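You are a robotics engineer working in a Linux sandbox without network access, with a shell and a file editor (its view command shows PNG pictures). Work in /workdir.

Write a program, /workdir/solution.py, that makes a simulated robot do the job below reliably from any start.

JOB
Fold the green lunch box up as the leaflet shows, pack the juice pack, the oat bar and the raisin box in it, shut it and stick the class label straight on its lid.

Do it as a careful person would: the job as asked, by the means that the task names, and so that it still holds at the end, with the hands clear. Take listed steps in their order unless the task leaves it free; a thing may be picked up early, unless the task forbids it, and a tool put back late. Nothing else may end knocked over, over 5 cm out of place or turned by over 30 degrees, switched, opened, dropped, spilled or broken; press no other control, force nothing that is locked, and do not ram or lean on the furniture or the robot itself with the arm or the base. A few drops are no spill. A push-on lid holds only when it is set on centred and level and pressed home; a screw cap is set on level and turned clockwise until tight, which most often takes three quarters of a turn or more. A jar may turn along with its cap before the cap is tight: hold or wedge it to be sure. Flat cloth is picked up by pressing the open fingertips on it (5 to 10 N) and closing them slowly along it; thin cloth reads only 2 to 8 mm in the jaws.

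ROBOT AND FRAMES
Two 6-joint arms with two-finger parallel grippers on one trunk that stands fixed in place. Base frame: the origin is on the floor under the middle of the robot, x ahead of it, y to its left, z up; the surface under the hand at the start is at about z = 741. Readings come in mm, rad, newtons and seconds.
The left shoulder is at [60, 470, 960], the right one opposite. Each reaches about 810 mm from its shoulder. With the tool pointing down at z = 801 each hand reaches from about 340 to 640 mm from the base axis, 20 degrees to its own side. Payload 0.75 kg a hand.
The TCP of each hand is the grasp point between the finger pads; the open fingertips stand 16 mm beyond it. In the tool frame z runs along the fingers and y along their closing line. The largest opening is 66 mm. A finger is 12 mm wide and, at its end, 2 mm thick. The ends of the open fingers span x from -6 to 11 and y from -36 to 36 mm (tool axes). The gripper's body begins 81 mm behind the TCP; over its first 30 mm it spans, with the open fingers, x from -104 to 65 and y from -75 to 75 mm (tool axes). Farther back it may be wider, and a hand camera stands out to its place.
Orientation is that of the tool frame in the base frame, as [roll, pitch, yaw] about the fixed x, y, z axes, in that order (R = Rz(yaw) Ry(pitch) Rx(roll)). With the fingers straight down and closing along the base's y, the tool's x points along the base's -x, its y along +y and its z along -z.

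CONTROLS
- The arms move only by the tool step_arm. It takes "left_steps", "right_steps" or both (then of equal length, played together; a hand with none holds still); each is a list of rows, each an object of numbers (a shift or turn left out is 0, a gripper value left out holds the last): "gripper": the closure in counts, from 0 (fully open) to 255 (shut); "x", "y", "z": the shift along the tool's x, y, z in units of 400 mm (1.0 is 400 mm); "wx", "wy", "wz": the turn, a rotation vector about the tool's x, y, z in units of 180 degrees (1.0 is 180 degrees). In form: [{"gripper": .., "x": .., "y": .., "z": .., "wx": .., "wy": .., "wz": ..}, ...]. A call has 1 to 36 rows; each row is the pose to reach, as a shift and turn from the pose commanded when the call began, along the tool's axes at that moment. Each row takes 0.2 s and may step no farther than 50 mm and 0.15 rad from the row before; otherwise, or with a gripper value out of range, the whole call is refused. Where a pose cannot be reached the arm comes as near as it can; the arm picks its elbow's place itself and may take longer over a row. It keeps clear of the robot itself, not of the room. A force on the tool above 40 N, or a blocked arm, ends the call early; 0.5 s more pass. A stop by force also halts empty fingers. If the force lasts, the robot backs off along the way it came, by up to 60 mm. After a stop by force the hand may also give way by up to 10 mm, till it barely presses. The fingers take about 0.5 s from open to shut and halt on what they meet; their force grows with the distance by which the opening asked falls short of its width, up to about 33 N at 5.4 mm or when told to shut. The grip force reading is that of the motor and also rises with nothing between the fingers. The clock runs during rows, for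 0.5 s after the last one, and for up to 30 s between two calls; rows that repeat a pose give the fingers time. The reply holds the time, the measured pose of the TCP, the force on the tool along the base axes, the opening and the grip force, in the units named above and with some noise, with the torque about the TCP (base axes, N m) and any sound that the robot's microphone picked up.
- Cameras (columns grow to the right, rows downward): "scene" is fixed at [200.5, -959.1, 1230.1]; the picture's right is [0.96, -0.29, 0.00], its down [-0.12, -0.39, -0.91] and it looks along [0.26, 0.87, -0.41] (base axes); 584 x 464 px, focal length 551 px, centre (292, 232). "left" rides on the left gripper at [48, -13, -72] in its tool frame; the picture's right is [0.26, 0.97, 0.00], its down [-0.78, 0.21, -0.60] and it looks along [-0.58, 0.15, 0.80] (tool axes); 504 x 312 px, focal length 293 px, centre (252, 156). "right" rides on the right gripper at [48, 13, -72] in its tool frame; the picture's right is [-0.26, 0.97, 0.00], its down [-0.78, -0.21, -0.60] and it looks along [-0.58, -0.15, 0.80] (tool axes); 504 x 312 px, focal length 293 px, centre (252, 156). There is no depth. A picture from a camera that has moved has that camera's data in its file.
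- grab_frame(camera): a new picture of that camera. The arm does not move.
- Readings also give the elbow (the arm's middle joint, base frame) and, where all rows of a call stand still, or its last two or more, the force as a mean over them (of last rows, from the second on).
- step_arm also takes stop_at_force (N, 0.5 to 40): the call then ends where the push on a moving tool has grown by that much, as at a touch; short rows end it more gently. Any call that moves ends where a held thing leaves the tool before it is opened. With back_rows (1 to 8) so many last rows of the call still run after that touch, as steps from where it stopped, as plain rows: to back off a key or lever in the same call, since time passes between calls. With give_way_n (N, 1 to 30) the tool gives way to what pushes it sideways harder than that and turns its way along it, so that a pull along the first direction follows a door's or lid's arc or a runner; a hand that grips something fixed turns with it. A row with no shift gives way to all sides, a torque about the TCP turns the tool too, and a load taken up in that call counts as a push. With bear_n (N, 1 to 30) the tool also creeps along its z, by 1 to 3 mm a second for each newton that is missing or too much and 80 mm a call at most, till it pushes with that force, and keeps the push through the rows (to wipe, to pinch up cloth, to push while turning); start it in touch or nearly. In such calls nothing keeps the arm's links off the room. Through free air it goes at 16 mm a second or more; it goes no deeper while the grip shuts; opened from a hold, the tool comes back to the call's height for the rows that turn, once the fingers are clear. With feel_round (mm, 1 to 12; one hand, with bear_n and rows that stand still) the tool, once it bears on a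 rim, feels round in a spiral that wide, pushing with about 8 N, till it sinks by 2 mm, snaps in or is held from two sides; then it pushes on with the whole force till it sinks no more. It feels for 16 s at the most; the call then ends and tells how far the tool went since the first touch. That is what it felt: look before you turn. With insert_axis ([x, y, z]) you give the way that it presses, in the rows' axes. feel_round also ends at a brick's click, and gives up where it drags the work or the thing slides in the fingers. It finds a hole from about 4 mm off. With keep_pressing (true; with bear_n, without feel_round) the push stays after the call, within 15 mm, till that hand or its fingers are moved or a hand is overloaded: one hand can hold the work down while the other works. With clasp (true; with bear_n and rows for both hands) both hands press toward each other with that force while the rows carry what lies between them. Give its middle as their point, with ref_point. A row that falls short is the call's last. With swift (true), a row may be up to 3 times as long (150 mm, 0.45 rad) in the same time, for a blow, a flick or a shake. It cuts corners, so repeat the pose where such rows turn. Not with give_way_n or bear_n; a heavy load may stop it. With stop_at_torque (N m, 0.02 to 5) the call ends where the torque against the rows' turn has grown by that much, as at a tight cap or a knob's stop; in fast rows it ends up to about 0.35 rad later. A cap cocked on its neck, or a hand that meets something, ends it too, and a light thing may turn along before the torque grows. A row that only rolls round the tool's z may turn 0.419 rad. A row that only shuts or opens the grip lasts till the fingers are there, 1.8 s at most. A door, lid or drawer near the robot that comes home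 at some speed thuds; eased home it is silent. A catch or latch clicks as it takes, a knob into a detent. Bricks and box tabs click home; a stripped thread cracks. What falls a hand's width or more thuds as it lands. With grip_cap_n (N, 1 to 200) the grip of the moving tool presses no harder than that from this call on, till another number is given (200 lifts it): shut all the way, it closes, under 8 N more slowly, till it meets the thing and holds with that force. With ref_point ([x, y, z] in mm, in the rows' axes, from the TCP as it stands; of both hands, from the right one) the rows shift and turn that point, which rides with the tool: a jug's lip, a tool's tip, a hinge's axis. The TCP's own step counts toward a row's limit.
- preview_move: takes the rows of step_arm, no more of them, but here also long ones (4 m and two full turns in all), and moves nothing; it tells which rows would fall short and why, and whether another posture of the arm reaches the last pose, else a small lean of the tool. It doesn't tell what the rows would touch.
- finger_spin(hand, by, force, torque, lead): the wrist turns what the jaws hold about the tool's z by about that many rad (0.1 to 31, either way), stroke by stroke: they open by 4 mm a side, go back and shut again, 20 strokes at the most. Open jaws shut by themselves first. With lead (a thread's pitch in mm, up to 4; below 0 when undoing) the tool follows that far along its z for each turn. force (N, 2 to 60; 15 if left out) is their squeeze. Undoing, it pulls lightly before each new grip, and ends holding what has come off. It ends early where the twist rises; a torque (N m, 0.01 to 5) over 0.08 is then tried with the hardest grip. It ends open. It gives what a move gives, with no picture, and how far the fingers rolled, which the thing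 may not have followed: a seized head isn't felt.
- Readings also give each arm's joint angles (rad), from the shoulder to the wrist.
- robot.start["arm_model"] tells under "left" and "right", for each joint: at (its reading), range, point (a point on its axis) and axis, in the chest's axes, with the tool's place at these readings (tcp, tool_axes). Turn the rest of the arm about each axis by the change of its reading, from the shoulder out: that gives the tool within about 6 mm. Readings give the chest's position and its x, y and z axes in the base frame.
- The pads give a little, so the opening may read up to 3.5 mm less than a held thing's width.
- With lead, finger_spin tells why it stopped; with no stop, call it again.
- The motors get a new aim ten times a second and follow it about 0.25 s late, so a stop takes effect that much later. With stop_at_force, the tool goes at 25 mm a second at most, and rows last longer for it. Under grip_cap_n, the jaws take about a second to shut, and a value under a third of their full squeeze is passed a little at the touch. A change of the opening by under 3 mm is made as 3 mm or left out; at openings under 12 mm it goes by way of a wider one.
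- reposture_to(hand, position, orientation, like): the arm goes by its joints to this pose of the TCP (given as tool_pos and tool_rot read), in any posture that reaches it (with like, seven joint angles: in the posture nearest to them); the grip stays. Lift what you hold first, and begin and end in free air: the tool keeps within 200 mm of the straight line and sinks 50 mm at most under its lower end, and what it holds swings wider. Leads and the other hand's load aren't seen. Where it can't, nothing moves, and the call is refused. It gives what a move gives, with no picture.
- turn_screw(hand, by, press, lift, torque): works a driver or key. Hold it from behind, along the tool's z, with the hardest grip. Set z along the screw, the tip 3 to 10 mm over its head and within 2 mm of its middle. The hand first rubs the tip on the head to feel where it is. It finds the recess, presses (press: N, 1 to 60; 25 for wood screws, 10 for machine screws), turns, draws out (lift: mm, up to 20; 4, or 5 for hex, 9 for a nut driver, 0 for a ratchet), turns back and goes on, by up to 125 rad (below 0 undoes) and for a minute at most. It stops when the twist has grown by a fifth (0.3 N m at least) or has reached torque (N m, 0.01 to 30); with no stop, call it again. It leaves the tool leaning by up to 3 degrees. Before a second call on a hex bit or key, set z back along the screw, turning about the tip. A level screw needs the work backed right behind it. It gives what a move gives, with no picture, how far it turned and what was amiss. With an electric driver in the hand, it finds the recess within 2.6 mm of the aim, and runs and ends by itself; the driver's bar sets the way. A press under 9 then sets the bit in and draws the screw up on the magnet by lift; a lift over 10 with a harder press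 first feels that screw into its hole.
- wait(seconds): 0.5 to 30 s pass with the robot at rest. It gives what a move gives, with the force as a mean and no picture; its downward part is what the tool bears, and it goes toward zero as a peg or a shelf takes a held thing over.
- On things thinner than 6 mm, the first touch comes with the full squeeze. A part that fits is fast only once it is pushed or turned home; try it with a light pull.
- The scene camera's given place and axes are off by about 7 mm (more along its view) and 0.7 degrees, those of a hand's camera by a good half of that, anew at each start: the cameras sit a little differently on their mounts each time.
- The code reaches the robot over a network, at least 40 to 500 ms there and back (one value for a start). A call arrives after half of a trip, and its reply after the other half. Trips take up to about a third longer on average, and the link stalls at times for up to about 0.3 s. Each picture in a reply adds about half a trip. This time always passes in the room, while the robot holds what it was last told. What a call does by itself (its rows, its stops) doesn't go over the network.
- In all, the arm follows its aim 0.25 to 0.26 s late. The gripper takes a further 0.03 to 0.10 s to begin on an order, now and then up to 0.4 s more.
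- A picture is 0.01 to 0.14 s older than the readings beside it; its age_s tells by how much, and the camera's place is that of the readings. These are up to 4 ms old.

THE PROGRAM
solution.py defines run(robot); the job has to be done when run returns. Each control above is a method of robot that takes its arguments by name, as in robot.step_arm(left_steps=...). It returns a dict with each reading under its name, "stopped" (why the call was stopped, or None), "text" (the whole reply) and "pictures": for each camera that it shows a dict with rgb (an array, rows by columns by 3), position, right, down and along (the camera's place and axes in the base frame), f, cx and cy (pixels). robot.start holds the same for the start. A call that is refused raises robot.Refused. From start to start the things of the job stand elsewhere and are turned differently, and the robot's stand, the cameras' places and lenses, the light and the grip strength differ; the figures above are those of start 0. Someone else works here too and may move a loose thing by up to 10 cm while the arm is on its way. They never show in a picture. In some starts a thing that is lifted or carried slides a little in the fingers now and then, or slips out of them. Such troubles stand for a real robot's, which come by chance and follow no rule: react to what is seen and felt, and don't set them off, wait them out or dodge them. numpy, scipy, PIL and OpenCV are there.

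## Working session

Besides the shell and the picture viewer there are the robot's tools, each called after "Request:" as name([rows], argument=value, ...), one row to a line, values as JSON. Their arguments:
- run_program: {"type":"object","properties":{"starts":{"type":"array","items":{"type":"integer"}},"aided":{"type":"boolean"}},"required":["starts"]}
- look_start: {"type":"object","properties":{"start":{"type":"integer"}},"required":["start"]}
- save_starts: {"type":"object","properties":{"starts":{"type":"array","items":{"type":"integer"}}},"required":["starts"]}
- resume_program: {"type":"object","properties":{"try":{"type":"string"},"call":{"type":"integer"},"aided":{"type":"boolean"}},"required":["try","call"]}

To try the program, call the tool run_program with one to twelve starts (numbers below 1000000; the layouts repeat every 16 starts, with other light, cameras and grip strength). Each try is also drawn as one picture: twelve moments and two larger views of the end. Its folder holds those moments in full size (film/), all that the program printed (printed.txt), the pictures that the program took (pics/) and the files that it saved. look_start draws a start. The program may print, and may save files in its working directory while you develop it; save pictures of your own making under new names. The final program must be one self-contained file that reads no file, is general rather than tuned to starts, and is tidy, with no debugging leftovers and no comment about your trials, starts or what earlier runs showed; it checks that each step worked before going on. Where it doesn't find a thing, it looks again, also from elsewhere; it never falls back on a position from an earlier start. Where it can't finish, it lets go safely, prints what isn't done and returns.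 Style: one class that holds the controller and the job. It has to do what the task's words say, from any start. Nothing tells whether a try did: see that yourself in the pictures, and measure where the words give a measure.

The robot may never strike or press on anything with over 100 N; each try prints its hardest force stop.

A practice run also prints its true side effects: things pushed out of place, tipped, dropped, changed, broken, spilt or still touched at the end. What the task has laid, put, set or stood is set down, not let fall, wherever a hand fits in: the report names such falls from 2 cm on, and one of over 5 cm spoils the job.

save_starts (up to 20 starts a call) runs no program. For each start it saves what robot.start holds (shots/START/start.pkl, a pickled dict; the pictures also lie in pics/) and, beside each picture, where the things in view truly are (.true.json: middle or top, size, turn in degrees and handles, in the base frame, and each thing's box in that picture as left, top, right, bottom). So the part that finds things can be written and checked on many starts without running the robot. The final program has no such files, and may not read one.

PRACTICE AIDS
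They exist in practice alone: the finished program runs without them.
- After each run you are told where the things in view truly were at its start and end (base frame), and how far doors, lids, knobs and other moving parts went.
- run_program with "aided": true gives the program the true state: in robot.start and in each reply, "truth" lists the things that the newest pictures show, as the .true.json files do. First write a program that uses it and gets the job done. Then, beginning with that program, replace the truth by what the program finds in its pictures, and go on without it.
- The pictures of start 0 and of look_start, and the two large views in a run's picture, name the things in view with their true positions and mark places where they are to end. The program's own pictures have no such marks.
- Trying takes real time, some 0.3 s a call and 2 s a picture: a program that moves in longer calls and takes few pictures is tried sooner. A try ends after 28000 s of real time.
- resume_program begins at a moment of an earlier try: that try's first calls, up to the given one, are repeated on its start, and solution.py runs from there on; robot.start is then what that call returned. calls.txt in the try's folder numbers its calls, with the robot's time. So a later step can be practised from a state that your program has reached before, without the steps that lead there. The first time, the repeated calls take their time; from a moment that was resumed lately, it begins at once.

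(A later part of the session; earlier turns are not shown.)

```bash
cd /workdir/dev; cat src/60_fold.py
```

```text
    # ---- Folding ----

    def across(self, name, along=0.0, flip=1, pitch=0.0, base=None):
        """Gives a maker of waypoints in the plane across a crease.

        Its point is (outward, upward) from the crease, and its lean is the direction from the
        fingertips to the wrist, counted like the crease's angle. Pitch leans the hand along the crease.
        """
        panel = self.panels[name]
        base = self.panel_poses()[panel.parent] if base is None else base
        plane = np.array([panel.out, Z])

        def waypoint(point, lean, opening, finger=0):
            back = polar(1, lean) @ plane
            origin = panel.pivot + along * panel.axis + point @ plane + 4.9 * abs(sin(pitch)) * back
            pose = frame(origin, -back * cos(pitch) - panel.axis * sin(pitch), flip * polar(1, lean + 90) @ plane)
            return self.at_tip(base @ pose, opening, finger * flip)
        return waypoint

    def carried_by(self, name):
        return [key for key, panel in self.panels.items() if self.panels[name].index in panel.chain]

    def pose_of(self, name, angles):
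        return self.panel_poses(self.bent(angles))[name]

    @staticmethod
    def spring_back(peak):
        """The angle that a crease keeps of the largest that it was bent to."""
        return 0.64 * peak - 7

    @staticmethod
    def there_and_back(pose, there, back):
        """The poses on the way through some key rows of numbers, and those on the way on through some more."""
        return [pose(*row) for row in through(*there)], [pose(*row) for row in through(there[-1], *back)]

    def grip_legs(self, name, edge, heading, flip, poses, back=(), slacks=(), axis=None, depth=17.0, opening=30.0):
        """Takes a panel by its faces at a point of its edge, with the wrist toward heading, and leads it through poses.

        With slack, the hand stays behind the panel by that angle about the axis, and only the outer fingertip pushes it.
        """
        grip = frame(vec(*edge, CARD / 2), -vec(*polar(1, heading), 0), flip * Z)
        first = poses[0] @ grip
        first[:3, 3] = apply(self.panel_poses()[name], grip[:3, 3])
        aside = first @ shift(-flip * np.clip((first[2, 3] - self.state[TABLE] - 12) / 2, 5, opening / 2) * Y)
        reach = min(depth, (aside[2, 3] - self.state[TABLE] - 4) / max(-first[2, 2], 0.01))
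        grip = grip @ shift(depth * Z)
        axis = self.panels[name].axis if axis is None else axis
        behind = shift(-CARD / 2 * Z) @ grip
        lead = [self.at_tip(pose @ turn(axis, -slack, behind[:3, 3]) @ behind, 4 + depth * sin(min(slack, 90)) + slack / 15, OUTER * flip)
                if slack else self.at_tip(pose @ grip, 0) for pose, slack in itertools.zip_longest(poses, slacks)]
        return dict(enter=[self.at_tip(aside @ shift(ahead * Z), wide, OUTER * flip)
                           for ahead, wide in ((-50, opening + 20), (-12, opening), (reach, opening))],
                    grip=[self.at_tip(blend(first @ shift(reach * Z), poses[0] @ grip, 0.7), 9), lead[0]],
                    lead=lead[1:],
                    ease=[self.at_tip(pose @ grip, 0) for pose in back],
                    leave=[self.at_tip([*poses, *back][-1] @ grip @ shift(-out * Z), wide)
                           for out, wide in ((0, 12), (0, 24), (depth + 12, 24), (depth + 55, OPEN))])

    def ear_legs(self, ear, ways, lean, flip):
        """Takes an ear by its tip, with the wrist leaning from the way that its wall points toward the way that it points."""
        x, y = self.panels[ear].out[0], self.panels[self.panels[ear].parent].out[1]
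        edge = np.interp(lean, (42, 85), (133, 146)) * x, np.interp(lean, (42, 85), (102, 86)) * y
        return self.grip_legs(ear, edge, y * (90 - x * lean), flip, *ways, depth=22)

    def lead(self, legs, push=0.0, early=False, dwell=SETTING_TIME):
        """Runs the legs of a grip on a panel's faces, with a push (N) where it turns back. False if it did not get that far."""
        try:
            self.move(legs['enter'], stride=12)
            self.move(legs['grip'], stride=8, dwell=2)
            if not self.holds_card():
                self.move(legs['enter'][::-1], stride=15)
                return False
            self.move(legs['lead'], push=push * early)
            self.press(legs['lead'][-1], push)
            self.wait(dwell)
            self.move(legs['ease'] + legs['leave'][:2], dwell=2)
            self.move(legs['leave'][2:], stride=20)
            return True
        except Setback:
            self.let_go()
            return False

    def bending(self, name, plan, variants, moving=None, push=0.0, early=False, **more):
        """The stroke that takes a panel so far over that it springs back to where it is wanted. The table flattens a wall's ears."""
        def act(legs, peak, **_):
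            made = self.lead(legs, push, early)
            if made and peak > 120:
                self.state = self.bent(dict.fromkeys(self.ears_of(name), 0))
                self.doubt(self.ears_of(name))
            self.expect({name: self.spring_back(peak) if made else self.angle(name)})
        return Stroke(f'fold the {name}', plan, act, variants, moving or self.carried_by(name), **more)

    def sliding(self, places):
        """Slides the box along places by its front wall."""
        now = self.angle('front')

        def plan(angles, x, lean, flip):
            poses = [self.pose_of('front', {'front': a}) for a in spread(*angles, 6)]
            poses += list(standing(places, self.state[TABLE]) @ inv(self.footing()) @ poses[-1])
            return self.grip_legs('front', (x, -112.7), lean - 90, flip, poses, depth=20 if self.packed else 24)

        def act(legs, **_):
            if self.lead(legs, dwell=0.5 if now > 80 else SETTING_TIME):
                self.state = self.placed(places[-1])
            self.expect({'front': max(now, 45)}, 25)

        angles = [(now, max(now, 87))] if now > 50 else [(max(now, 39), 90), (62, 90), (55, 60)] if now > 16 else ()
        variants = choices(angles=angles, x=(28, -28), lean=(0, 25, -25), flip=(1, -1))
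        variants += [dict(variant, lean=variant['x']) for variant in choices(angles=angles, x=(45, -45), flip=(1, -1))]
        return self.moving_along(Stroke('slide the box', plan, act, variants if self.angle('lid') < 20 else []))

    def towing(self, places):
        """Slides the box along places by a front ear, as a last resort while the front wall is low."""
        ear, wall = self.ears_of('front')[0], max(self.angle('front') + 3, 18)

        def plan(**grip):
            poses = [self.pose_of(ear, {'front': wall, ear: a}) for a in spread(max(self.angle(ear), 64 - 1.2 * wall), 66, 6)]
            poses += list(standing(places, self.state[TABLE]) @ inv(self.footing()) @ poses[-1])
            return self.ear_legs(ear, [poses], **grip)

        def act(legs, **_):
            if self.lead(legs, dwell=0.5):
                self.state = self.placed(places[-1])
            self.expect({ear: max(self.angle(ear), 33)}, 25, slide=20)

        needed = 'room' in self.done and wall < 50 and self.angle(ear) + self.angle('front') > 25
        return self.moving_along(Stroke('tow the box', plan, act, choices(lean=(35, 60, 85), flip=(1, -1)) if needed else []))

    def dragging(self, places):
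        """Drags the box along places under the fingertips; it cannot be turned that way."""
        spot = vec(0, 0, LID_TOP) if 'lid' in self.done else vec(0, 30 * (self.angle('back') < 40), CARD)

        def plan(pitch, heading):
            poses = standing(places, self.state[TABLE]) @ shift(spot) @ turn(Z, heading) @ frame(-pitch * X, vec(sin(pitch), 0, -cos(pitch)), Y)
            return dict(enter=[self.at_tip(shift(height * Z) @ poses[0], OPEN) for height in (80, 8, 1)],
                        lead=[self.at_tip(pose, OPEN) for pose in poses],
                        leave=[self.at_tip(shift(height * Z) @ poses[-1], OPEN) for height in (5, 90)])

        def act(legs, **_):
            self.move(legs['enter'], stride=15)
            height = 0
            for pose, opening in legs['lead'][:1] + legs['lead']:
                self.move([(shift(height * Z) @ pose, opening)], stride=15, push=11)
                height = np.clip(self.held_up((pose, opening)), -8, 12)
            self.move(legs['leave'])
            self.state = self.placed(places[-1])
            self.review(slide=20)

        variants = choices(pitch=(0,), heading=(90, -90)) + choices(pitch=(28,), heading=range(0, 360, 45))
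        return self.moving_along(Stroke('drag the box', plan, act, variants if 'lid' in self.done or not self.packed else []))

    def pinching(self, ear):
        """Bends a flat ear up: one finger pins the card behind the crease, the other lifts the edge."""
        dips = (2.6, 3.2, 2.0, 2.6, 3.8, 1.4)
        dip = dips[self.tries[f'lift the {ear}'] % len(dips)]
        panel = self.panels[ear]

        def plan(tilt, **place):
            at = self.across(ear, 78 * self.panels[panel.parent].out @ panel.axis, base=self.footing(), **place)
            lean, heel = 90 + max(self.angle(ear) - 16, -dip), vec(-10, CARD / 2)
            return dict(enter=[at(heel + polar(height, lean), lean, OPEN, INNER) for height in (75, 20, 7)],
                        touch=[at(heel + polar(1, lean), lean, OPEN, INNER)],
                        press=[at(heel, lean, OPEN, INNER)],
                        lift=[(at(heel, a, 60.8 - 0.08 * (a - 90), INNER)[0], 44) for a in spread(lean, 90 + tilt, 7.6)],
                        leave=[at(heel + (0, 3), 85 + tilt, 60, INNER), at(heel + (0, 6), 110, OPEN, INNER),
                               at(heel + (15, 0) + polar(80, 110), 110, OPEN, INNER)])

        def act(legs, **_):
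            self.move(legs['enter'], stride=15)
            self.settle(legs['enter'][-1], 1.2)
            with contextlib.suppress(Setback):
                self.move(legs['touch'], stride=4)
                self.move(legs['press'], dwell=2, push=18)
                self.press(legs['press'][0], 30, felt=19)
                self.move(legs['lift'][:1], stride=OPEN, dwell=3, push=self.push, grip_cap_n=9)
                self.move(legs['lift'][1:], swing=8, push=0.8 * self.push)
                if self.width() > 47:
                    self.wait(SETTING_TIME / 2)
            self.insist(legs['leave'], grip_cap_n=FULL_GRIP)
            self.expect({ear: 28}, 25, slide=6)

        return Stroke(f'lift the {ear}', plan, act, choices(tilt=(52, 45), pitch=(0, 12, -12), flip=(1, -1)), [ear])

    def raising_front(self):
        def plan(peak, start, x, lean, flip):
            ways = self.there_and_back(lambda angle, height: shift(height * Z) @ self.pose_of('front', {'front': angle}),
                                       self.over_the_ear(self.ears_of('front')[0], max(self.angle('front'), start), peak), [(88, 0)])
            return self.grip_legs('front', (x, -112.7), lean - 90, flip, *ways)

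        return self.bending('front', plan, choices(peak=(147, 140), start=(38, 62), x=(35, -35), lean=(0, 25, -25), flip=(1, -1)), push=20,
                            swept=self.sweep(self.carried_by('front'), [{'front': angle} for angle in range(40, 140, 15)]))

    def turning_ear(self, name):
        """While the ear is turned, the far end of its wall is pressed on the table, so that the box does not turn along."""
        wall = self.panels[name].parent
        x, y = self.panels[name].out[0], self.panels[wall].out[1]

        def plan(peak, lean, flip):
            footing = self.footing()
            ways = self.there_and_back(
                lambda angle, upright, heel: footing @ turn(-x * Y, heel, 100 * x * X) @ inv(footing) @ self.pose_of(name, {name: angle, wall: upright}),
                [(self.angle(name), self.angle(wall), 0), (90, 80, 3), (peak, 80, 6)], [(95, 87, 2), (self.spring_back(peak), 84, 0)])
            edge = np.interp(lean, (0, 40), (131, 145)) * x, np.interp(lean, (0, 40), (103.5, 95.5)) * y
            return self.grip_legs(name, edge, y * (90 - x * lean), flip, *ways, depth=20)

        peaks, leans = ((142,), (10, 25, -5)) if wall == 'front' else ((130, 120, 110), (45, 43, 50))
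        return self.bending(name, plan, choices(peak=peaks, lean=leans, flip=(1, -1)))

    def heeling(self, side):
        """Heels the tray over on the crease of a side wall, by the front ear, so that the table bends the crease."""
        x, outer, ear = SIDES[side], self.panels[f'{side} outer'], f'{side} front ear'
        tilt = partial(turn, -outer.axis, about=outer.pivot)

        def plan(peak, lean, flip):
            footing, now = self.footing(), (self.angle('front'), self.angle(ear))
            ways = self.there_and_back(
                lambda wall, angle, heel: footing @ tilt(heel) @ inv(footing) @ self.pose_of(ear, {'front': wall, ear: angle}),
                [(*now, 0), (90, 90, 0), (90, 90, peak)], [(90, 90, 0), (85, now[1], 0)])
            return self.grip_legs(ear, (125 * x, -107), -90 - x * lean, flip, *ways, depth=32)

        tilts = [tilt(heel) for heel in range(11, 54, 7)]
        return self.bending(f'{side} outer', plan, choices(peak=(53,), lean=(0, -10), flip=(1, -1)), self.panels, push=8,
                            support=170 * x * X[None], swept=self.sweep(self.carried_by('back'), [{}], tilts + [tilt(58)]), tilts=tilts)

    def creasing(self, side):
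        """Takes a side wall so deep that the fingers span its two upper creases, and bends the lowest one alone."""
        name = f'{side} outer'

        def plan(peak, **place):
            at, angle, rest = self.across(name, **place), self.angle(name), self.spring_back(peak) + 2
            lean = max(angle + 3, 28)

            def under(depth, gap):
                return at(np.maximum(polar(123, angle) - polar(depth, lean) - polar(gap, lean + 90), 1), lean, OPEN, OUTER)

            def holding(angle, opening=0, radius=45):
                return at(polar(radius, angle), angle, opening)

            return dict(enter=[under(-45, 8), under(-8, 14), under(78, np.clip(angle - 15, 5, 14))],
                        grip=[holding(lean + 7, 6), holding(lean + 7)],
                        lead=[holding(a) for a in spread(lean + 7, peak, 6)],
                        ease=[holding(a) for a in spread(peak, rest, 6)],
                        leave=[holding(rest, 14), holding(rest, 36), holding(rest, 36, 135), holding(rest, OPEN, 175)])

        x = SIDES[side]
        return self.bending(name, plan, choices(peak=(94,), along=(6 * x,), pitch=(0, 10 * x), flip=(1, -1)))

    def rolling(self, side):
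        """Curls a side wall up by its edge, pushes it down inside with one fingertip, and squeezes and leans it into its slots.

        On the way the push passes from the outer fingertip to the inner one. Meanwhile the jaws move alone and drag the box inward,
        which keeps the wall up.
        """
        names = [f'{side} {part}' for part in ('outer', 'top', 'inner')]
        x, inner = SIDES[side], names[-1]
        keys = np.vstack([through((66, 4, 4, 0), (88, 17, 15, 0), (85, 38, 17, 0)),
                          (86, 44, 19, 8.5), (86, 50, 21, 17), through((86, 56, 23, 25), (87, 54, 36, 100), spacing=25)])

        def plan(pitch, flip):
            legs = self.grip_legs(inner, (221 * x, 0), 90 - x * (90 + pitch), flip,
                                  [self.pose_of(inner, dict(zip(names, key))) for key in keys], slacks=keys[:, 3], depth=27)
            del legs['leave']
            at = self.across(names[0], 0, flip, x * pitch, self.footing())
            low = self.across(names[0], 6 * x, flip, x * (pitch + 4), self.footing())

            def pushing(slope, out):
                tip = vec(-4, 63.5) + polar(out, 180 + slope)
                return at(tip, 88, 4 - tip[0], INNER)

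            return dict(legs, swap=[at(vec(-33, 64), 77, 7, OUTER), at(vec(-40, 63.5), 102, 7, INNER), at(vec(-40, 63), 102, 62, INNER),
                                    at(vec(-40, 59), 84, 62, INNER), at(vec(-40, 52), 86, 62, INNER)],
                        push=[pushing(22, 40), pushing(40, 44), pushing(55, 46)],
                        rock=[at(vec(-3.4, 18), lean, 0) for lean in (106, 90)],
                        squeeze=[at(vec(-3.4, 18), 90, 0)],
                        regrip=[low(vec(-4, 16), 90, opening) for opening in (14, 0)],
                        lean=[(low(vec(-8, 16), 90 + lean, 8 + 40 * sin(lean), INNER)[0], 0) for lean in np.arange(4, 37, 3.5)],
                        leave=[low(vec(4, height), 90, OPEN, OUTER) for height in (22, 110)])

        def act(legs, **_):
            clicks = self.clicks
            try:
                self.roll(legs, dict(zip(names, keys[0])))
            except Setback:
                self.let_go()
            if self.clicks < clicks + 2:
                self.review(dict(zip(names, (95, 85, 125))), slide=20)
            if self.clicks >= clicks + 2 or self.clicks > clicks and self.angle(names[0]) > 84:
                self.done.add(side)
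                self.state = self.bent(self.locked_creases())
                free = ~np.isin(range(STATES), [self.panels[name].index for name in self.locked_creases()])
                self.covariance = self.covariance * np.outer(free, free) + np.diag(~free)
                self.review(slide=15)

        return Stroke(f'lock the {side} wall', plan, act, choices(pitch=(22, 26), flip=(x, -x)), names + ['front'],
                      after=self.righting() if self.angle('back') < 82 and not self.locked_creases() else None)

    def check_footing(self, angles):
        """Makes sure that the box has not slid away while the hand brought some creases to these angles."""
        before, self.state = self.state, self.bent(angles)
        self.loosen(12)
        self.doubt(angles)
        self.observe([self.snap('scene'), self.snap(self.hand)], scales=(8, 5, 2.5, 1))
        if abs(apply(inv(self.footing(before)), self.state[:3])[0]) > 13:
            raise Setback('the box slid away')

    def roll(self, legs, gripped):
        """Runs the legs that roll a side wall in, till both of its tabs have clicked."""
        clicks, held = self.clicks, sum(opening == 0 for _, opening in legs['lead'])
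        self.move(legs['enter'], stride=12)
        self.move(legs['grip'], stride=8, dwell=2)
        if not self.holds_card():
            raise Setback('the fingers missed the wall')
        self.check_footing(gripped)
        self.move(legs['lead'][:held])
        self.insist(legs['lead'][held - 1:held + 3], push=8, dwell=1)
        self.bear_down(legs['lead'][held + 3:] + legs['swap'] + legs['push'], 14, stride=3.5, swing=5, dwell=1)
        self.insist(legs['squeeze'], stride=8, dwell=3, push=10)
        for push in (10, 16, 22, 22):
            if self.width() > 10:
                self.insist(legs['rock'], swing=2, dwell=5, push=push)
        for _ in range(4 * (6 < self.width() < 10)):
            self.insist(legs['regrip'], dwell=2)
            self.insist(legs['regrip'][-1:], dwell=3, push=20)
            for i, (pose, _) in enumerate(legs['lean']):
                latched = self.clicks >= clicks + 2
                self.insist([(pose, 0)], swing=0.1, push=21 + 1.2 * i)
                if latched:
                    break
            if self.clicks >= clicks + 2:
                self.insist([(pose, self.width() + 20)], dwell=3, push=self.push / 2)
                break
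            self.insist(legs['lean'][::-1] + legs['regrip'][-1:], swing=1, push=10)
        self.insist(legs['leave'])

    def holds_card(self):
        return 1.0 < self.width() < 5.0

    def locked_creases(self):
        """The creases that the locked walls hold fast, with their angles."""
        return {f'{side} {part}' if part in SIDE_PANELS else part: angle for side in self.done & set(SIDES) for part, angle in LOCKED.items()}

    def tray_strokes(self):
        """The strokes that can come next in folding the tray."""
        if self.angle('back') < 40:
            return self.long_wall_strokes()
        strokes = []
        for side in SIDES:
            ears = [name for name in (f'{side} front ear', f'{side} back ear') if self.angle(name) < 52]
            if ears:
                strokes += map(self.turning_ear, ears)
            elif self.angle(f'{side} outer') < (40 if self.locked_creases() else 36):
                strokes.append(self.heeling(side) if self.angle(f'{side} outer') < 15 else self.creasing(side))
        return strokes or [self.rolling(side) for side in SIDES if side not in self.done]

    def sweep(self, names, angles, poses=(np.eye(4),)):
        """Points (in the box frame) that these panels pass, with the creases at each of the angles and the box at each of the poses."""
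        others = set(self.panels) - set(names)
        points = apply(inv(self.footing()), np.vstack([self.cloud(self.box_bodies(self.bent(some), others)) for some in angles]))
        return thinned(np.vstack([apply(pose, points) for pose in poses]), 16)

    def recover(self, setback):
        """Sets down what the hand still holds, frees the fingers, and looks at the box anew."""
        if self.load and not isinstance(setback, Slipped):
            with contextlib.suppress(Setback):
                self.perform(self.load.put_back(), may_shift=False)
        self.let_go()
        self.review(slide=20)

    def raising_by(self, ear, peaks):
        """The crease of a long wall is too stiff to be pinched up, so the wall is led by an ear."""
        wall = self.panels[ear].parent
        other, = set(self.ears_of(wall)) - {ear}

        def pose(start, angle, height):
            bends = max(self.angle(ear), 64 - 1.2 * start), 5, -12
            return shift(height * Z) @ self.pose_of(ear, {wall: angle, ear: np.interp(angle, (start, 90, 145), bends)})

        def plan(peak, lean, flip):
            start = max(self.angle(wall) + 3, 18)
            ways = self.there_and_back(partial(pose, start), self.over_the_ear(other, start, peak), [(self.spring_back(peak), 0)])
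            return self.ear_legs(ear, ways, lean, flip)

        leans, push = ((35, 42), 18) if peaks[0] > 90 else ((35, 60, 85), 4)
        return self.bending(wall, plan, choices(peak=peaks, lean=leans, flip=(1, -1)), push=push,
                            swept=self.sweep(self.carried_by(wall), [{wall: angle} for angle in range(8, peaks[0] - 5, 6)]))

    def righting(self):
        """Sets the back wall upright by an ear. While it leans out, its ears stand too high for the side walls to close over them."""
        def plan(side, lean, flip):
            x, name = SIDES[side], f'{side} back ear'
            ways = self.there_and_back(lambda back, ear: self.pose_of(name, {'back': back, name: ear}),
                                       [(self.angle('back'), max(self.angle(name), 78)), (92, 95)], [(86, 85)])
            return self.grip_legs(name, (132 * x, 103), 90 - x * lean, flip, *ways, depth=16)

        def act(legs, **_):
            self.lead(legs, push=3)
            self.expect({'back': 82}, 15)

        return Stroke('right the back wall', plan, act, choices(lean=(32, 45, 22), side=list(SIDES), flip=(1, -1)),
                      [f'{side} {part}' for side in SIDES for part in ('back ear', 'inner')])

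    def ears_of(self, wall):
        """The ears of a wall, the more bent one first."""
        return sorted((name for name in self.panels if name.endswith(f'{wall} ear')), key=self.angle, reverse=True)

    def over_the_ear(self, ear, start, peak):
        """A wall's angles and heights: an ear that is bent inward props it up till it leans far enough to flatten the ear."""
        return [(start, 0)] + [(95, 0), (128, 31 * sin(max(self.angle(ear), 0)))] * (peak > 128) + [(peak, 0)]

    def long_wall_strokes(self):
        """The front wall is at first raised only so far that the box can be slid and turned by it."""
        wall = 'front' if self.angle('front') < 72 else 'back'
        ears = self.ears_of(wall)
        if 19 < self.angle('front') < 72:
            return [self.raising_front() if self.angle(ears[0]) < 40 else self.raising_by(ears[0], (145, 142))]
        leading = {ear: self.raising_by(ear, (65,) if wall == 'front' else (145, 142)) for ear in ears}
        lifted = [ear for ear in ears if self.angle(ear) + self.angle(wall) > 25]
        flat = [ear for ear in ears if ear not in lifted and (wall == 'front' or self.angle(ear) > self.angle(ears[0]) - 6)]
        return [leading[ear] for ear in lifted] + [self.pinching(ear) for ear in sorted(flat, key=lambda ear: not self.choose(leading[ear]))]
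```

```bash
cd /workdir/dev; cat src/70_pack.py src/80_shut.py src/90_label.py
```

```text
    # ---- Packing ----

    @staticmethod
    def hold_on(name, pitch):
        """Where the fingertips hold a piece of food, in its own frame: they close across it, and the hand leans toward its -y end."""
        top = FOOD[name][2] / 2
        return frame(vec(0, 6 * sin(pitch), max(top - 17, 5.5 - top)), vec(0, sin(pitch), -cos(pitch)), X)

    def holds(self, name):
        return np.abs(self.width() - FOOD[name][::2]).min() < 6

    def taking(self, name, hand, pitch, skews=(0, 12, -12)):
        """A piece of food that is taken askew lines up with the jaws."""
        width, hold, taken_from = FOOD[name][0], self.hold_on(name, pitch), self.things[name].pose[:3, 3]

        def plan(skew, end):
            held = self.things[name].pose @ turn(Z, end + skew) @ hold
            return dict(enter=[self.at_tip(held @ shift(way), min(width + 26 + abs(skew), OPEN)) for way in ((25, 0, -90), -35 * Z, ORIGIN)],
                        grip=[self.at_tip(held, 0)], leave=[self.at_tip(shift(height * Z) @ held, 0) for height in (9, 45)])

        def act(legs, **_):
            self.move(legs['enter'], stride=15)
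            self.move(legs['grip'], stride=OPEN, dwell=12, grip_cap_n=JUICE_GRIP if name == 'juice pack' else GENTLE_GRIP)
            self.move(legs['leave'][:1], stride=3, dwell=3)
            if not self.holds(name):
                raise Setback(f'the fingers missed the {name}')
            self.load = Load(name, self.things.pop(name).body, shift(TIP) @ inv(hold), lambda: self.setting_aside(name, hand, pitch, taken_from))
            self.move(legs['leave'][1:], stride=12)

        skews = [skew for skew in skews if width + 12 * abs(sin(skew)) < 60 * cos(skew)]
        return Stroke(f'take the {name}', plan, act, choices(skew=skews, end=(0, 180)), touching=[name], hands=[hand], subject=name)

    def laying(self, name, hand, pitch):
        """The juice and the raisins go to the ends, with the hand tilted away from the wall, and the bar between them.

        Each is led up to the back wall, so that the flap finds room in front of it.
        """
        size = FOOD[name]

        def plan(x):
            tilt = 11 * np.sign(x) * (abs(x) > 30)
            place = vec(x, 48 - size[1] / 2, CARD + (size[2] + size[0] * abs(sin(tilt))) / 2)

            def at(way, opening):
                return self.at_tip(self.footing() @ shift(place + way) @ turn(-Y, tilt) @ self.hold_on(name, pitch), opening)

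            down = [(-x / 4, -16, 85), (-x / 8, 2, 64), (-x / 10, 2, 45)]
            return dict(enter=[at(way, 0) for way in down + [(0, 9, 6), ORIGIN]],
                        leave=[at(way, size[0] + 8) for way in [ORIGIN] + down[::-1]])

        def act(legs, x):
            self.put_down(name, legs, self.footing() @ shift(vec(x, 46 - size[1] / 2, size[2] / 2)))
            if not self.sees(name):
                self.seek(name)
            self.review()
            self.count_in(name)

        places = [x for x in (51, -51) if all(x * other < 0 for other in self.packed.values())]
        return Stroke(f'pack the {name}', plan, act, choices(x=places or [-self.packed['juice pack'] / 20]), touching=[name], hands=[hand])

    def pack(self, name):
        self.seek(name)
        ways = itertools.product(HANDS, (19, 15, 24))
        if not self.count_in(name) and not self.carry([(self.taking(name, *way), partial(self.laying, name, *way)) for way in ways]):
            self.set_aside(name)

    def carry(self, pairs, may_shift=True):
        """Of pairs of a stroke that takes a thing and a maker of one that puts it down, makes one. False if the thing is out of reach."""
        strokes = [putting()._replace(after=take) for take, putting in pairs if self.choose(take._replace(moving=self.panels))]
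        if strokes:
            self.perform(*strokes, may_shift=may_shift)
        return bool(strokes)

    def put_down(self, name, legs, pose):
        if not self.holds(name):
            raise Slipped(f'the {name} has left the fingers')
        self.move(legs['enter'], stride=12, dwell=1)
        self.move(legs['leave'][:1], stride=OPEN, dwell=8)
        self.load, self.things[name] = None, SimpleNamespace(body=block(FOOD[name]), pose=pose)
        self.move(legs['leave'], stride=15, grip_cap_n=FULL_GRIP)

    def setting_aside(self, name, hand, pitch, origin):
        """Sets a piece of food down within easy reach, as far from the middle of the work as the table allows."""
        size = FOOD[name]
        body = block(size)
        places = np.array([(*(SHOULDER[hand][:2] + polar(r, a)), a + (-45 if pitch > 0 else 135)) for r in range(260, 590, 20) for a in range(-90, 91, 3)])
        merit = norm(places[:, :2] - self.middle[:2], axis=1) - 0.5 * norm(places[:, :2] - SHOULDER[self.nearest_hand(origin)][:2], axis=1)
        poses = standing(places[np.argsort(-merit)], self.state[TABLE] + size[2] / 2)
        others = self.cloud(self.room_bodies([name]) + self.box_bodies())
        free = (pose for pose in poses[self.overlap(poses, body.corners / 2) > 0] if self.gap([(body, pose)], others, 40) > 36)

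        def plan(pose):
            held = pose @ self.hold_on(name, pitch)
            return dict(enter=[self.at_tip(shift(height * Z) @ held, 0) for height in (45, 0)],
                        leave=[self.at_tip(shift(height * Z) @ held, size[0] + 20) for height in (0, 80)])

        def act(legs, pose):
            self.put_down(name, legs, pose)

        return Stroke(f'set the {name} aside', plan, act, choices(pose=list(itertools.islice(free, 60))), touching=[name], hands=[hand], subject=None)

    def set_aside(self, name, may_shift=True):
        self.seek(name)
        origin = self.things[name].pose[:3, 3]
        ways = itertools.product(((0, 12, -12), (24, -24, 34, -34, 44, -44)), HANDS, (-19, -5, 19, -32, -45))
        if not self.carry([(self.taking(name, *way, skews), partial(self.setting_aside, name, *way, origin)) for skews, *way in ways], may_shift):
            raise Setback(f'the {name} is out of reach')

    def feel_table(self, place):
        """Touches down at a place. If the table reaches that far, it is known from then on."""
        def plan(pitch, heading):
            pose = shift(place) @ turn(Z, heading) @ frame(ORIGIN, vec(sin(pitch), 0, -cos(pitch)), Y)
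            return dict(enter=[self.at_tip(shift(height * Z) @ pose, 0) for height in (70, 20, 0)])

        def bears(waypoint, push):
            self.move([waypoint], dwell=2, push=push)
            return push + self.held_up(waypoint) / self.softness() > 8

        def act(legs, **_):
            self.move(legs['enter'][:2], stride=15)
            try:
                self.move(legs['enter'][2:], stride=5)
                found = any(bears(legs['enter'][-1], push) for push in (6, 12, 18))
            except Setback:
                found = True
            self.move(legs['enter'][:1])
            if found:
                self.widen_table([place + 25 * unit(self.middle - place)])
            return found

        stroke = Stroke('feel the table', plan, act, choices(pitch=(0, 20), heading=range(0, 360, 60)), subject=None)
        return self.choose(stroke) and self.perform(stroke, may_shift=False)

    def widen_table(self, points):
        self.on_table += list(points)
        self.table = ConvexHull(np.array(self.on_table)[:, :2]).equations - (0, 0, 25)

    def make_room(self):
        """Feels how far the table goes on beyond the food, and sets the food down there."""
        ways = {name: self.things[name].pose[:3, 3] - self.middle for name in FOOD if name in self.things}
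        if ways and not self.tries['feel the table']:
            for aside in (0, 14, -14, 28, -28):
                any(self.feel_table(self.middle + (*polar(reach, bearing(sum(ways.values())) + aside), 0)) for reach in (620, 540))
        for name in sorted(ways, key=lambda name: -norm(ways[name])):
            self.tries[f'clear the {name} away'] += name not in self.done
            if name not in self.done and self.tries[f'clear the {name} away'] < 5:
                self.set_aside(name, may_shift=False)
            self.done.add(name)
        self.done.add('room')

    def moving_along(self, stroke):
        """A stroke that takes the whole box along need keep clear of it only as the hand goes in."""
        panels = self.cloud(self.box_bodies())
        variants = [variant for variant in stroke.variants
                    if all(self.gap(self.hand_bodies('left', pose), panels) > 1 for pose, _ in stroke.plan(**variant)['enter'])]
        return stroke._replace(variants=variants, moving=self.panels)

    def count_in(self, name):
        """Counts a piece of food as packed if it was last seen inside the box."""
        x, y, _ = apply(inv(self.footing()), self.things[name].pose[:3, 3])
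        if abs(x) < 85 and abs(y) < 45:
            self.packed[name] = x
            del self.things[name]
        return name in self.packed

    def sees(self, subject):
        """Looks from where the hand is whether the box or another thing is still there."""
        if subject == 'box':
            self.loosen(1.0, 0.5)
            return self.observe([self.snap('scene'), self.snap(self.hand)], scales=(2.5, 1, 1))
        return subject is None or self.find(self.snap(self.hand), subject, self.under(self.things[subject].pose), 50)

    def room_for(self, stroke, moves, distance):
        """The joint room that a stroke has after each move of the box; none where the box bars the way to what must be fetched for it."""
        room = np.max([room for room, _ in self.scope(stroke, moves, distance)], 0) if stroke.subject == 'box' else np.ones(len(moves))
        fetching = stroke.after and stroke.after.subject != 'box' and self.choose(stroke.after._replace(moving=self.panels))
        if fetching:
            _, hand, q, variant = fetching
            qs = self.inverse(hand, self.course(stroke.after.plan(**variant))[0], np.sign(q[4]))
            way = self.room_map(self.cloud([body for q in qs for body in self.arm_bodies(hand, q)]))
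            room *= way(moves, thinned(self.cloud(self.box_bodies()), 18)) > 15
        return room.clip(0, 0.25)

    # ---- Shutting ----

    def turning_wing(self, side, leans):
        """Like an ear, a wing is turned with the box pressed on the table. The more the hand leans, the later it meets the flap."""
        x, name = SIDES[side], f'{side} wing'

        def plan(peak, lean, flip):
            footing = self.footing()
            ways = self.there_and_back(
                lambda angle, lid, heel: footing @ turn(-x * Y, heel, vec(100 * x, 0, 130)) @ inv(footing) @ self.pose_of(name, {name: angle, 'lid': lid}),
                [(self.angle(name), self.angle('lid'), 0), (self.angle(name) + 15, 0, 3), (peak, 0, 4)], [(self.spring_back(peak), 0, 0)])
            return self.grip_legs(name, (np.interp(lean, (0, 35), (130, 137)) * x, np.interp(lean, (30, 90), (196, 182))), 90 - x * lean, flip, *ways, depth=20)

        variants = [dict(peak=np.interp(variant['lean'], (0, 30, 45, 60, 90), (105, 132, 141, 146, 150)), **variant)
                    for variant in choices(lean=leans, flip=(1, -1))]
        return self.bending(name, plan, variants, [name, 'flap', 'lid'], push=12, early=True)

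    def curling_flap(self):
        """Bends the flap forward and the lid back, also a lid that would not shut and has taken a set."""
        lid, flap = self.angle('lid'), self.angle('flap')
        back = max(lid - 48, -10)

        def plan(peak, lean, flip):
            ways = self.there_and_back(lambda lid, angle: self.pose_of('flap', {'lid': lid, 'flap': angle}),
                                       [(lid, min(flap, 90 - lid)), (back, peak)], [(max(lid - 22, 0), self.spring_back(peak))])
            edge = (0.7 * lean, 271.3) if abs(lean) < 45 else (77 * np.sign(lean), 265)
            return self.grip_legs('flap', edge, 90 - lean, flip, *ways, depth=24)

        return self.bending('flap', plan, choices(peak=(90 - back,), lean=(0, 30, -30, 60, -60), flip=(1, -1)), push=6, early=True)

    def tucking(self):
        """One fingertip pushes the flap down; then the jaws straddle its crease and lead the lid down till the flap is inside.

        The flap is bent no more than it must be, as only its spring against the front wall keeps the lid shut.
        """
        def plan(**place):
            def at(lid, *waypoint):
                return self.across('flap', base=self.pose_of('lid', {'lid': max(lid, self.angle('lid') + 2)}), **place)(*waypoint)

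            def pushing(lid, angle, lean, opening):
                return at(lid, polar(34, angle) + polar(CARD / 2, angle - 90), lean, opening, INNER)

            def leading(lid, lean, opening):
                return at(lid, vec(-32, -CARD / 2), lean, opening, OUTER)

            return dict(enter=[at(10, vec(height, 10), -20, 56, INNER) for height in (80, 35)],
                        push=[pushing(*key) for key in ((10, max(self.angle('flap'), 60), -20, 56), (12, 88, -25, 56), (15, 108, -34, 50))],
                        lead=[leading(*key) for key in ((18, -36, 41), (26, -36, 41), (34, -36, 41), (44, -36, 41), (54, -36, 37), (61, -36, 37),
                                                        (68, -36, 37), (73, -55, 41), (77, -85, 41), (83, -95, 41), (90, -102, 41))],
                        leave=[at(90, vec(-32, -70), -90, 41, OUTER)])

        def act(legs, **_):
            self.move(legs['enter'], stride=15)
            self.insist(legs['push'], stride=5, dwell=1)
            self.bear_down(legs['lead'], 10, stride=5, dwell=1)
            self.insist(legs['lead'][-1:], push=14)
            self.wait(SETTING_TIME)
            self.insist(legs['leave'], stride=10)
            self.expect(SHUT, 2)
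            if min(map(self.angle, SHUT)) > 75:
                self.state = self.bent(SHUT)
                self.done.add('lid')

        return Stroke('shut the lid', plan, act, choices(along=(0,), pitch=(0, 20, -20), flip=(1, -1)), self.carried_by('lid'))

    def lid_strokes(self):
        """The strokes that can come next in shutting the box."""
        wings = [self.turning_wing(side, leans) for leans, enough in (((60, 48), 76), ((15, 30, 0), 40))
                 for side in SIDES if self.angle(f'{side} wing') < enough]
        return wings or [self.curling_flap() if self.angle('flap') < 38 or self.angle('lid') > 16 else self.tucking()]

    # ---- Labelling ----

    @staticmethod
    def hold_on_label(skew, flip, bend=0.0):
        """Where the fingertips hold the label, in its own frame: by the end that overhangs the feeder, which they bend up."""
        return shift(vec(-15 * sin(skew), -28, 0)) @ turn(-X, bend) @ frame(ORIGIN, vec(sin(skew), cos(skew), 0), flip * Z)

    def peeling(self, hand, skew, flip):
        def plan(bend):
            def at(back, up, opening):
                way = vec(-back * sin(skew), -back * cos(skew), up)
                return self.at_tip(self.things['feeder'].pose @ shift(way) @ self.hold_on_label(skew, flip, bend), opening, -flip)

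            under = 9 + 10 * sin(bend)
            wide = (under + 13) / cos(bend)
            above = self.things['feeder'].pose @ frame(ORIGIN, vec(sin(skew), cos(skew), -1.5), flip * Z) @ shift(vec(30, 0, -100))
            return dict(enter=[(above, OPEN), at(30, 15, wide), at(26, -under, wide)], under=[at(0, -under, wide)], grip=[at(0, 0, 0)],
                        leave=[at(0, 8, 0), at(4, 30, 0), at(4, 30 + 70 * sin(bend), 0)])

        def act(legs, **_):
            self.move(legs['enter'], stride=12)
            self.settle(legs['enter'][-1], 2)
            self.move(legs['under'] + legs['grip'], stride=6, dwell=3)
            self.load = Load('label', block(vec(60, 80, 8)), shift(TIP) @ inv(self.hold_on_label(skew, flip)), lambda: self.sticking(hand, skew, flip))
            self.insist(legs['leave'], stride=6)

        return Stroke('take the label', plan, act, choices(bend=(18, 28, 38, 50)), touching=['feeder'], hands=[hand], subject='feeder')

    def label_place(self, end):
        """Where the label goes, clear of the print on the lid."""
        return self.footing() @ shift(vec(13, 0, LID_TOP)) @ turn(Z, end)

    def sticking(self, hand, skew, flip):
        """The label's free end meets the lid first. Then the upper finger pins it while the lower one draws away from its glue."""
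        def plan(end, bend):
            def at(back, up, opening, bend):
                pose, _ = self.at_tip(shift(vec(0, -back, up)) @ self.hold_on_label(skew, flip, bend), opening, -flip)
                lowest = self.cloud(self.finger_bodies(pose, opening))[:, 2].min()
                return self.label_place(end) @ shift(-min(lowest, 0) * Z) @ pose, opening

            drop = 68 * sin(bend)
            return dict(enter=[at(-10, drop + height, 0, bend) for height in (50, 15)],
                        lay=[at(-10, drop, 0, bend), at(-7, 16, 0, 42), at(-6, 9, 0, 60), at(-7, 9, 0, 75)],
                        rise=[at(-7, 8, 12, 82), at(-5, 2, 24, 90)],
                        peel=[at(back, 0, 27 + back, 92) for back in (-3, 18)],
                        leave=[at(18, height, 45, 92) for height in (15, 70)])

        def act(legs, **_):
            self.move(legs['enter'], stride=12)
            self.insist(legs['lay'] + legs['rise'], stride=5, dwell=1)
            self.load = None
            self.insist(legs['peel'], stride=4, dwell=2, push=8)
            self.insist(legs['leave'], stride=10)
            self.check_label()

        return Stroke('stick the label on', plan, act, choices(bend=(28, 38), end=(0, 180)), hands=[hand])

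    def smoothing(self):
        """Dabs the label down all over with both fingertips."""
        def plan(end, pitch):
            def at(y, height, opening):
                return self.at_tip(self.label_place(end) @ frame(vec(0, y, height), vec(0, sin(pitch), -cos(pitch)), X), opening)

            return dict(enter=[at(0, 70, 20)], dab=[at(y, height, opening) for y, opening in ((0, 20), (28, 40), (0, 40), (-28, 40)) for height in (20, 0, 20)],
                        leave=[at(0, 70, 40)])

        def act(legs, **_):
            self.move(legs['enter'])
            for above, on in zip(legs['dab'][::3], legs['dab'][1::3]):
                self.move([above, on], stride=12)
                self.move([on], push=10, dwell=4)
                self.move([above], stride=12)
            self.move(legs['leave'])
            self.done.add('pressing')

        return Stroke('press the label down', plan, act, choices(pitch=(0, 25, 45), end=(0, 180)))

    def label(self):
        if self.tries['stick the label on'] and self.check_label():
            return
        self.seek('feeder')
        ways = itertools.product(HANDS, (0, 25, -25, 45, -45, 60, -60), (1, -1))
        if not self.carry([(self.peeling(*way), partial(self.sticking, *way)) for way in ways]):
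            raise Setback('the label is out of reach')

    def check_label(self):
        """Looks whether the label is on the lid, and how straight."""
        likeness, pose = self.glimpse(self.look(apply(self.footing(), LID_TOP * Z), Z, 240), 'label', self.state[:3], 70)
        if likeness > 0.55:
            self.done.add('label')
            print(f'The label lies on the lid, {abs(wrap(bearing(pose[:, 0]) - self.state[YAW], 90)):.0f} degrees from straight.')
        return 'label' in self.done
```

```bash
sleep 570; ls -t /tmp/mo_*.txt | head -3
```

```text
/tmp/mo_7.txt
/tmp/mo_6.txt
/tmp/mo_5.txt
```

```bash
while pgrep -f mall.sh >/dev/null && [ ! -s /tmp/mall.txt ]; do sleep 10; done; cat /tmp/mall.txt; grep -l "Not done" /tmp/mo_*.txt
```

```text
Still running in the background as job /tmp/bash_jobs.1000/a5f7ffe97d03 (pid 26212).
```

```bash
cat /tmp/bash_jobs.1000/a5f7ffe97d03/stdout; cat /tmp/mall.txt; cd /workdir/dev; python3 build.py < std.py; ls -la ../solution.py
```

```text
0:38/8/0 1:36/9/0 2:36/6/1 3:44/8/3 4:41/12/0 5:34/6/0 6:49/8/3 7:52/12/3 8:44/7/3 9:51/9/3 10:43/6/3 11:48/7/3 12:40/9/0 13:45/7/3 14:48/7/3 15:46/5/3 18:46/6/3 34:45/6/3 21:33/5/0 22:32/4/0 23:39/9/0 40:43/12/1 26:50/9/3 42:47/6/3 27:47/9/3 44:49/8/3 45:49/7/3 30:38/8/0 46:47/7/3 31:54/13/3 
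/tmp/mo_1.txt
/tmp/mo_3.txt
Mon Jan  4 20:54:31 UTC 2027
0:38/8/0 1:36/9/0 2:36/6/1 3:44/8/3 4:41/12/0 5:34/6/0 6:49/8/3 7:52/12/3 8:44/7/3 9:51/9/3 10:43/6/3 11:48/7/3 12:40/9/0 13:45/7/3 14:48/7/3 15:46/5/3 18:46/6/3 34:45/6/3 21:33/5/0 22:32/4/0 23:39/9/0 40:43/12/1 26:50/9/3 42:47/6/3 27:47/9/3 44:49/8/3 45:49/7/3 30:38/8/0 46:47/7/3 31:54/13/3 
-rw-r--r-- 1 agent agent 131619 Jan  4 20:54 ../solution.py
```

```bash
for i in 1 3; do echo "== $i"; grep -n -E "Setback|Not done" /tmp/mo_$i.txt | cut -c1-160; tail -12 /tmp/mo_$i.txt | cut -c1-160; done
```

```text
== 1
59:Setback in sticking the label on: the label is out of reach
60:Setback in sticking the label on: the label is out of reach
61:Setback in sticking the label on: the label is out of reach
62:Setback in sticking the label on: the label is out of reach
63:Not done: sticking the label on
64:Not done: pressing the label down
DO 645 t774 fold flap l 100 0 -1 @366 154 -110 r440/-64
  = 663 t794 w66.0 p0 box 24 51 -150 0
DO 663 t799 shut lid l 0 0 -1 @366 154 -110 r440/-64
  = 714 t822 w66.0 p0 box 24 51 -150 0
Setback in sticking the label on: the label is out of reach
Setback in sticking the label on: the label is out of reach
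Setback in sticking the label on: the label is out of reach
Setback in sticking the label on: the label is out of reach
Not done: sticking the label on
Not done: pressing the label down
== MARK end 747 t 850.4 cpu 72

== 3
67:Setback in sticking the label on: there is no room to stick the label on
68:Setback in sticking the label on: there is no room to stick the label on
69:Setback in sticking the label on: there is no room to stick the label on
70:Setback in sticking the label on: there is no room to stick the label on
71:Not done: sticking the label on
72:Not done: pressing the label down
DO 677 t799 fold flap r 100 0 -1 @414 -288 11 r398/-16
  = 695 t816 w66.0 p0 box -5 286 -50 0
DO 695 t818 shut lid r 0 0 -1 @414 -288 11 r398/-16
  = 750 t841 w66.0 p0 box -5 286 -50 0
Setback in sticking the label on: there is no room to stick the label on
Setback in sticking the label on: there is no room to stick the label on
Setback in sticking the label on: there is no room to stick the label on
Setback in sticking the label on: there is no room to stick the label on
Not done: sticking the label on
Not done: pressing the label down
== MARK end 784 t 872.0 cpu 95
```

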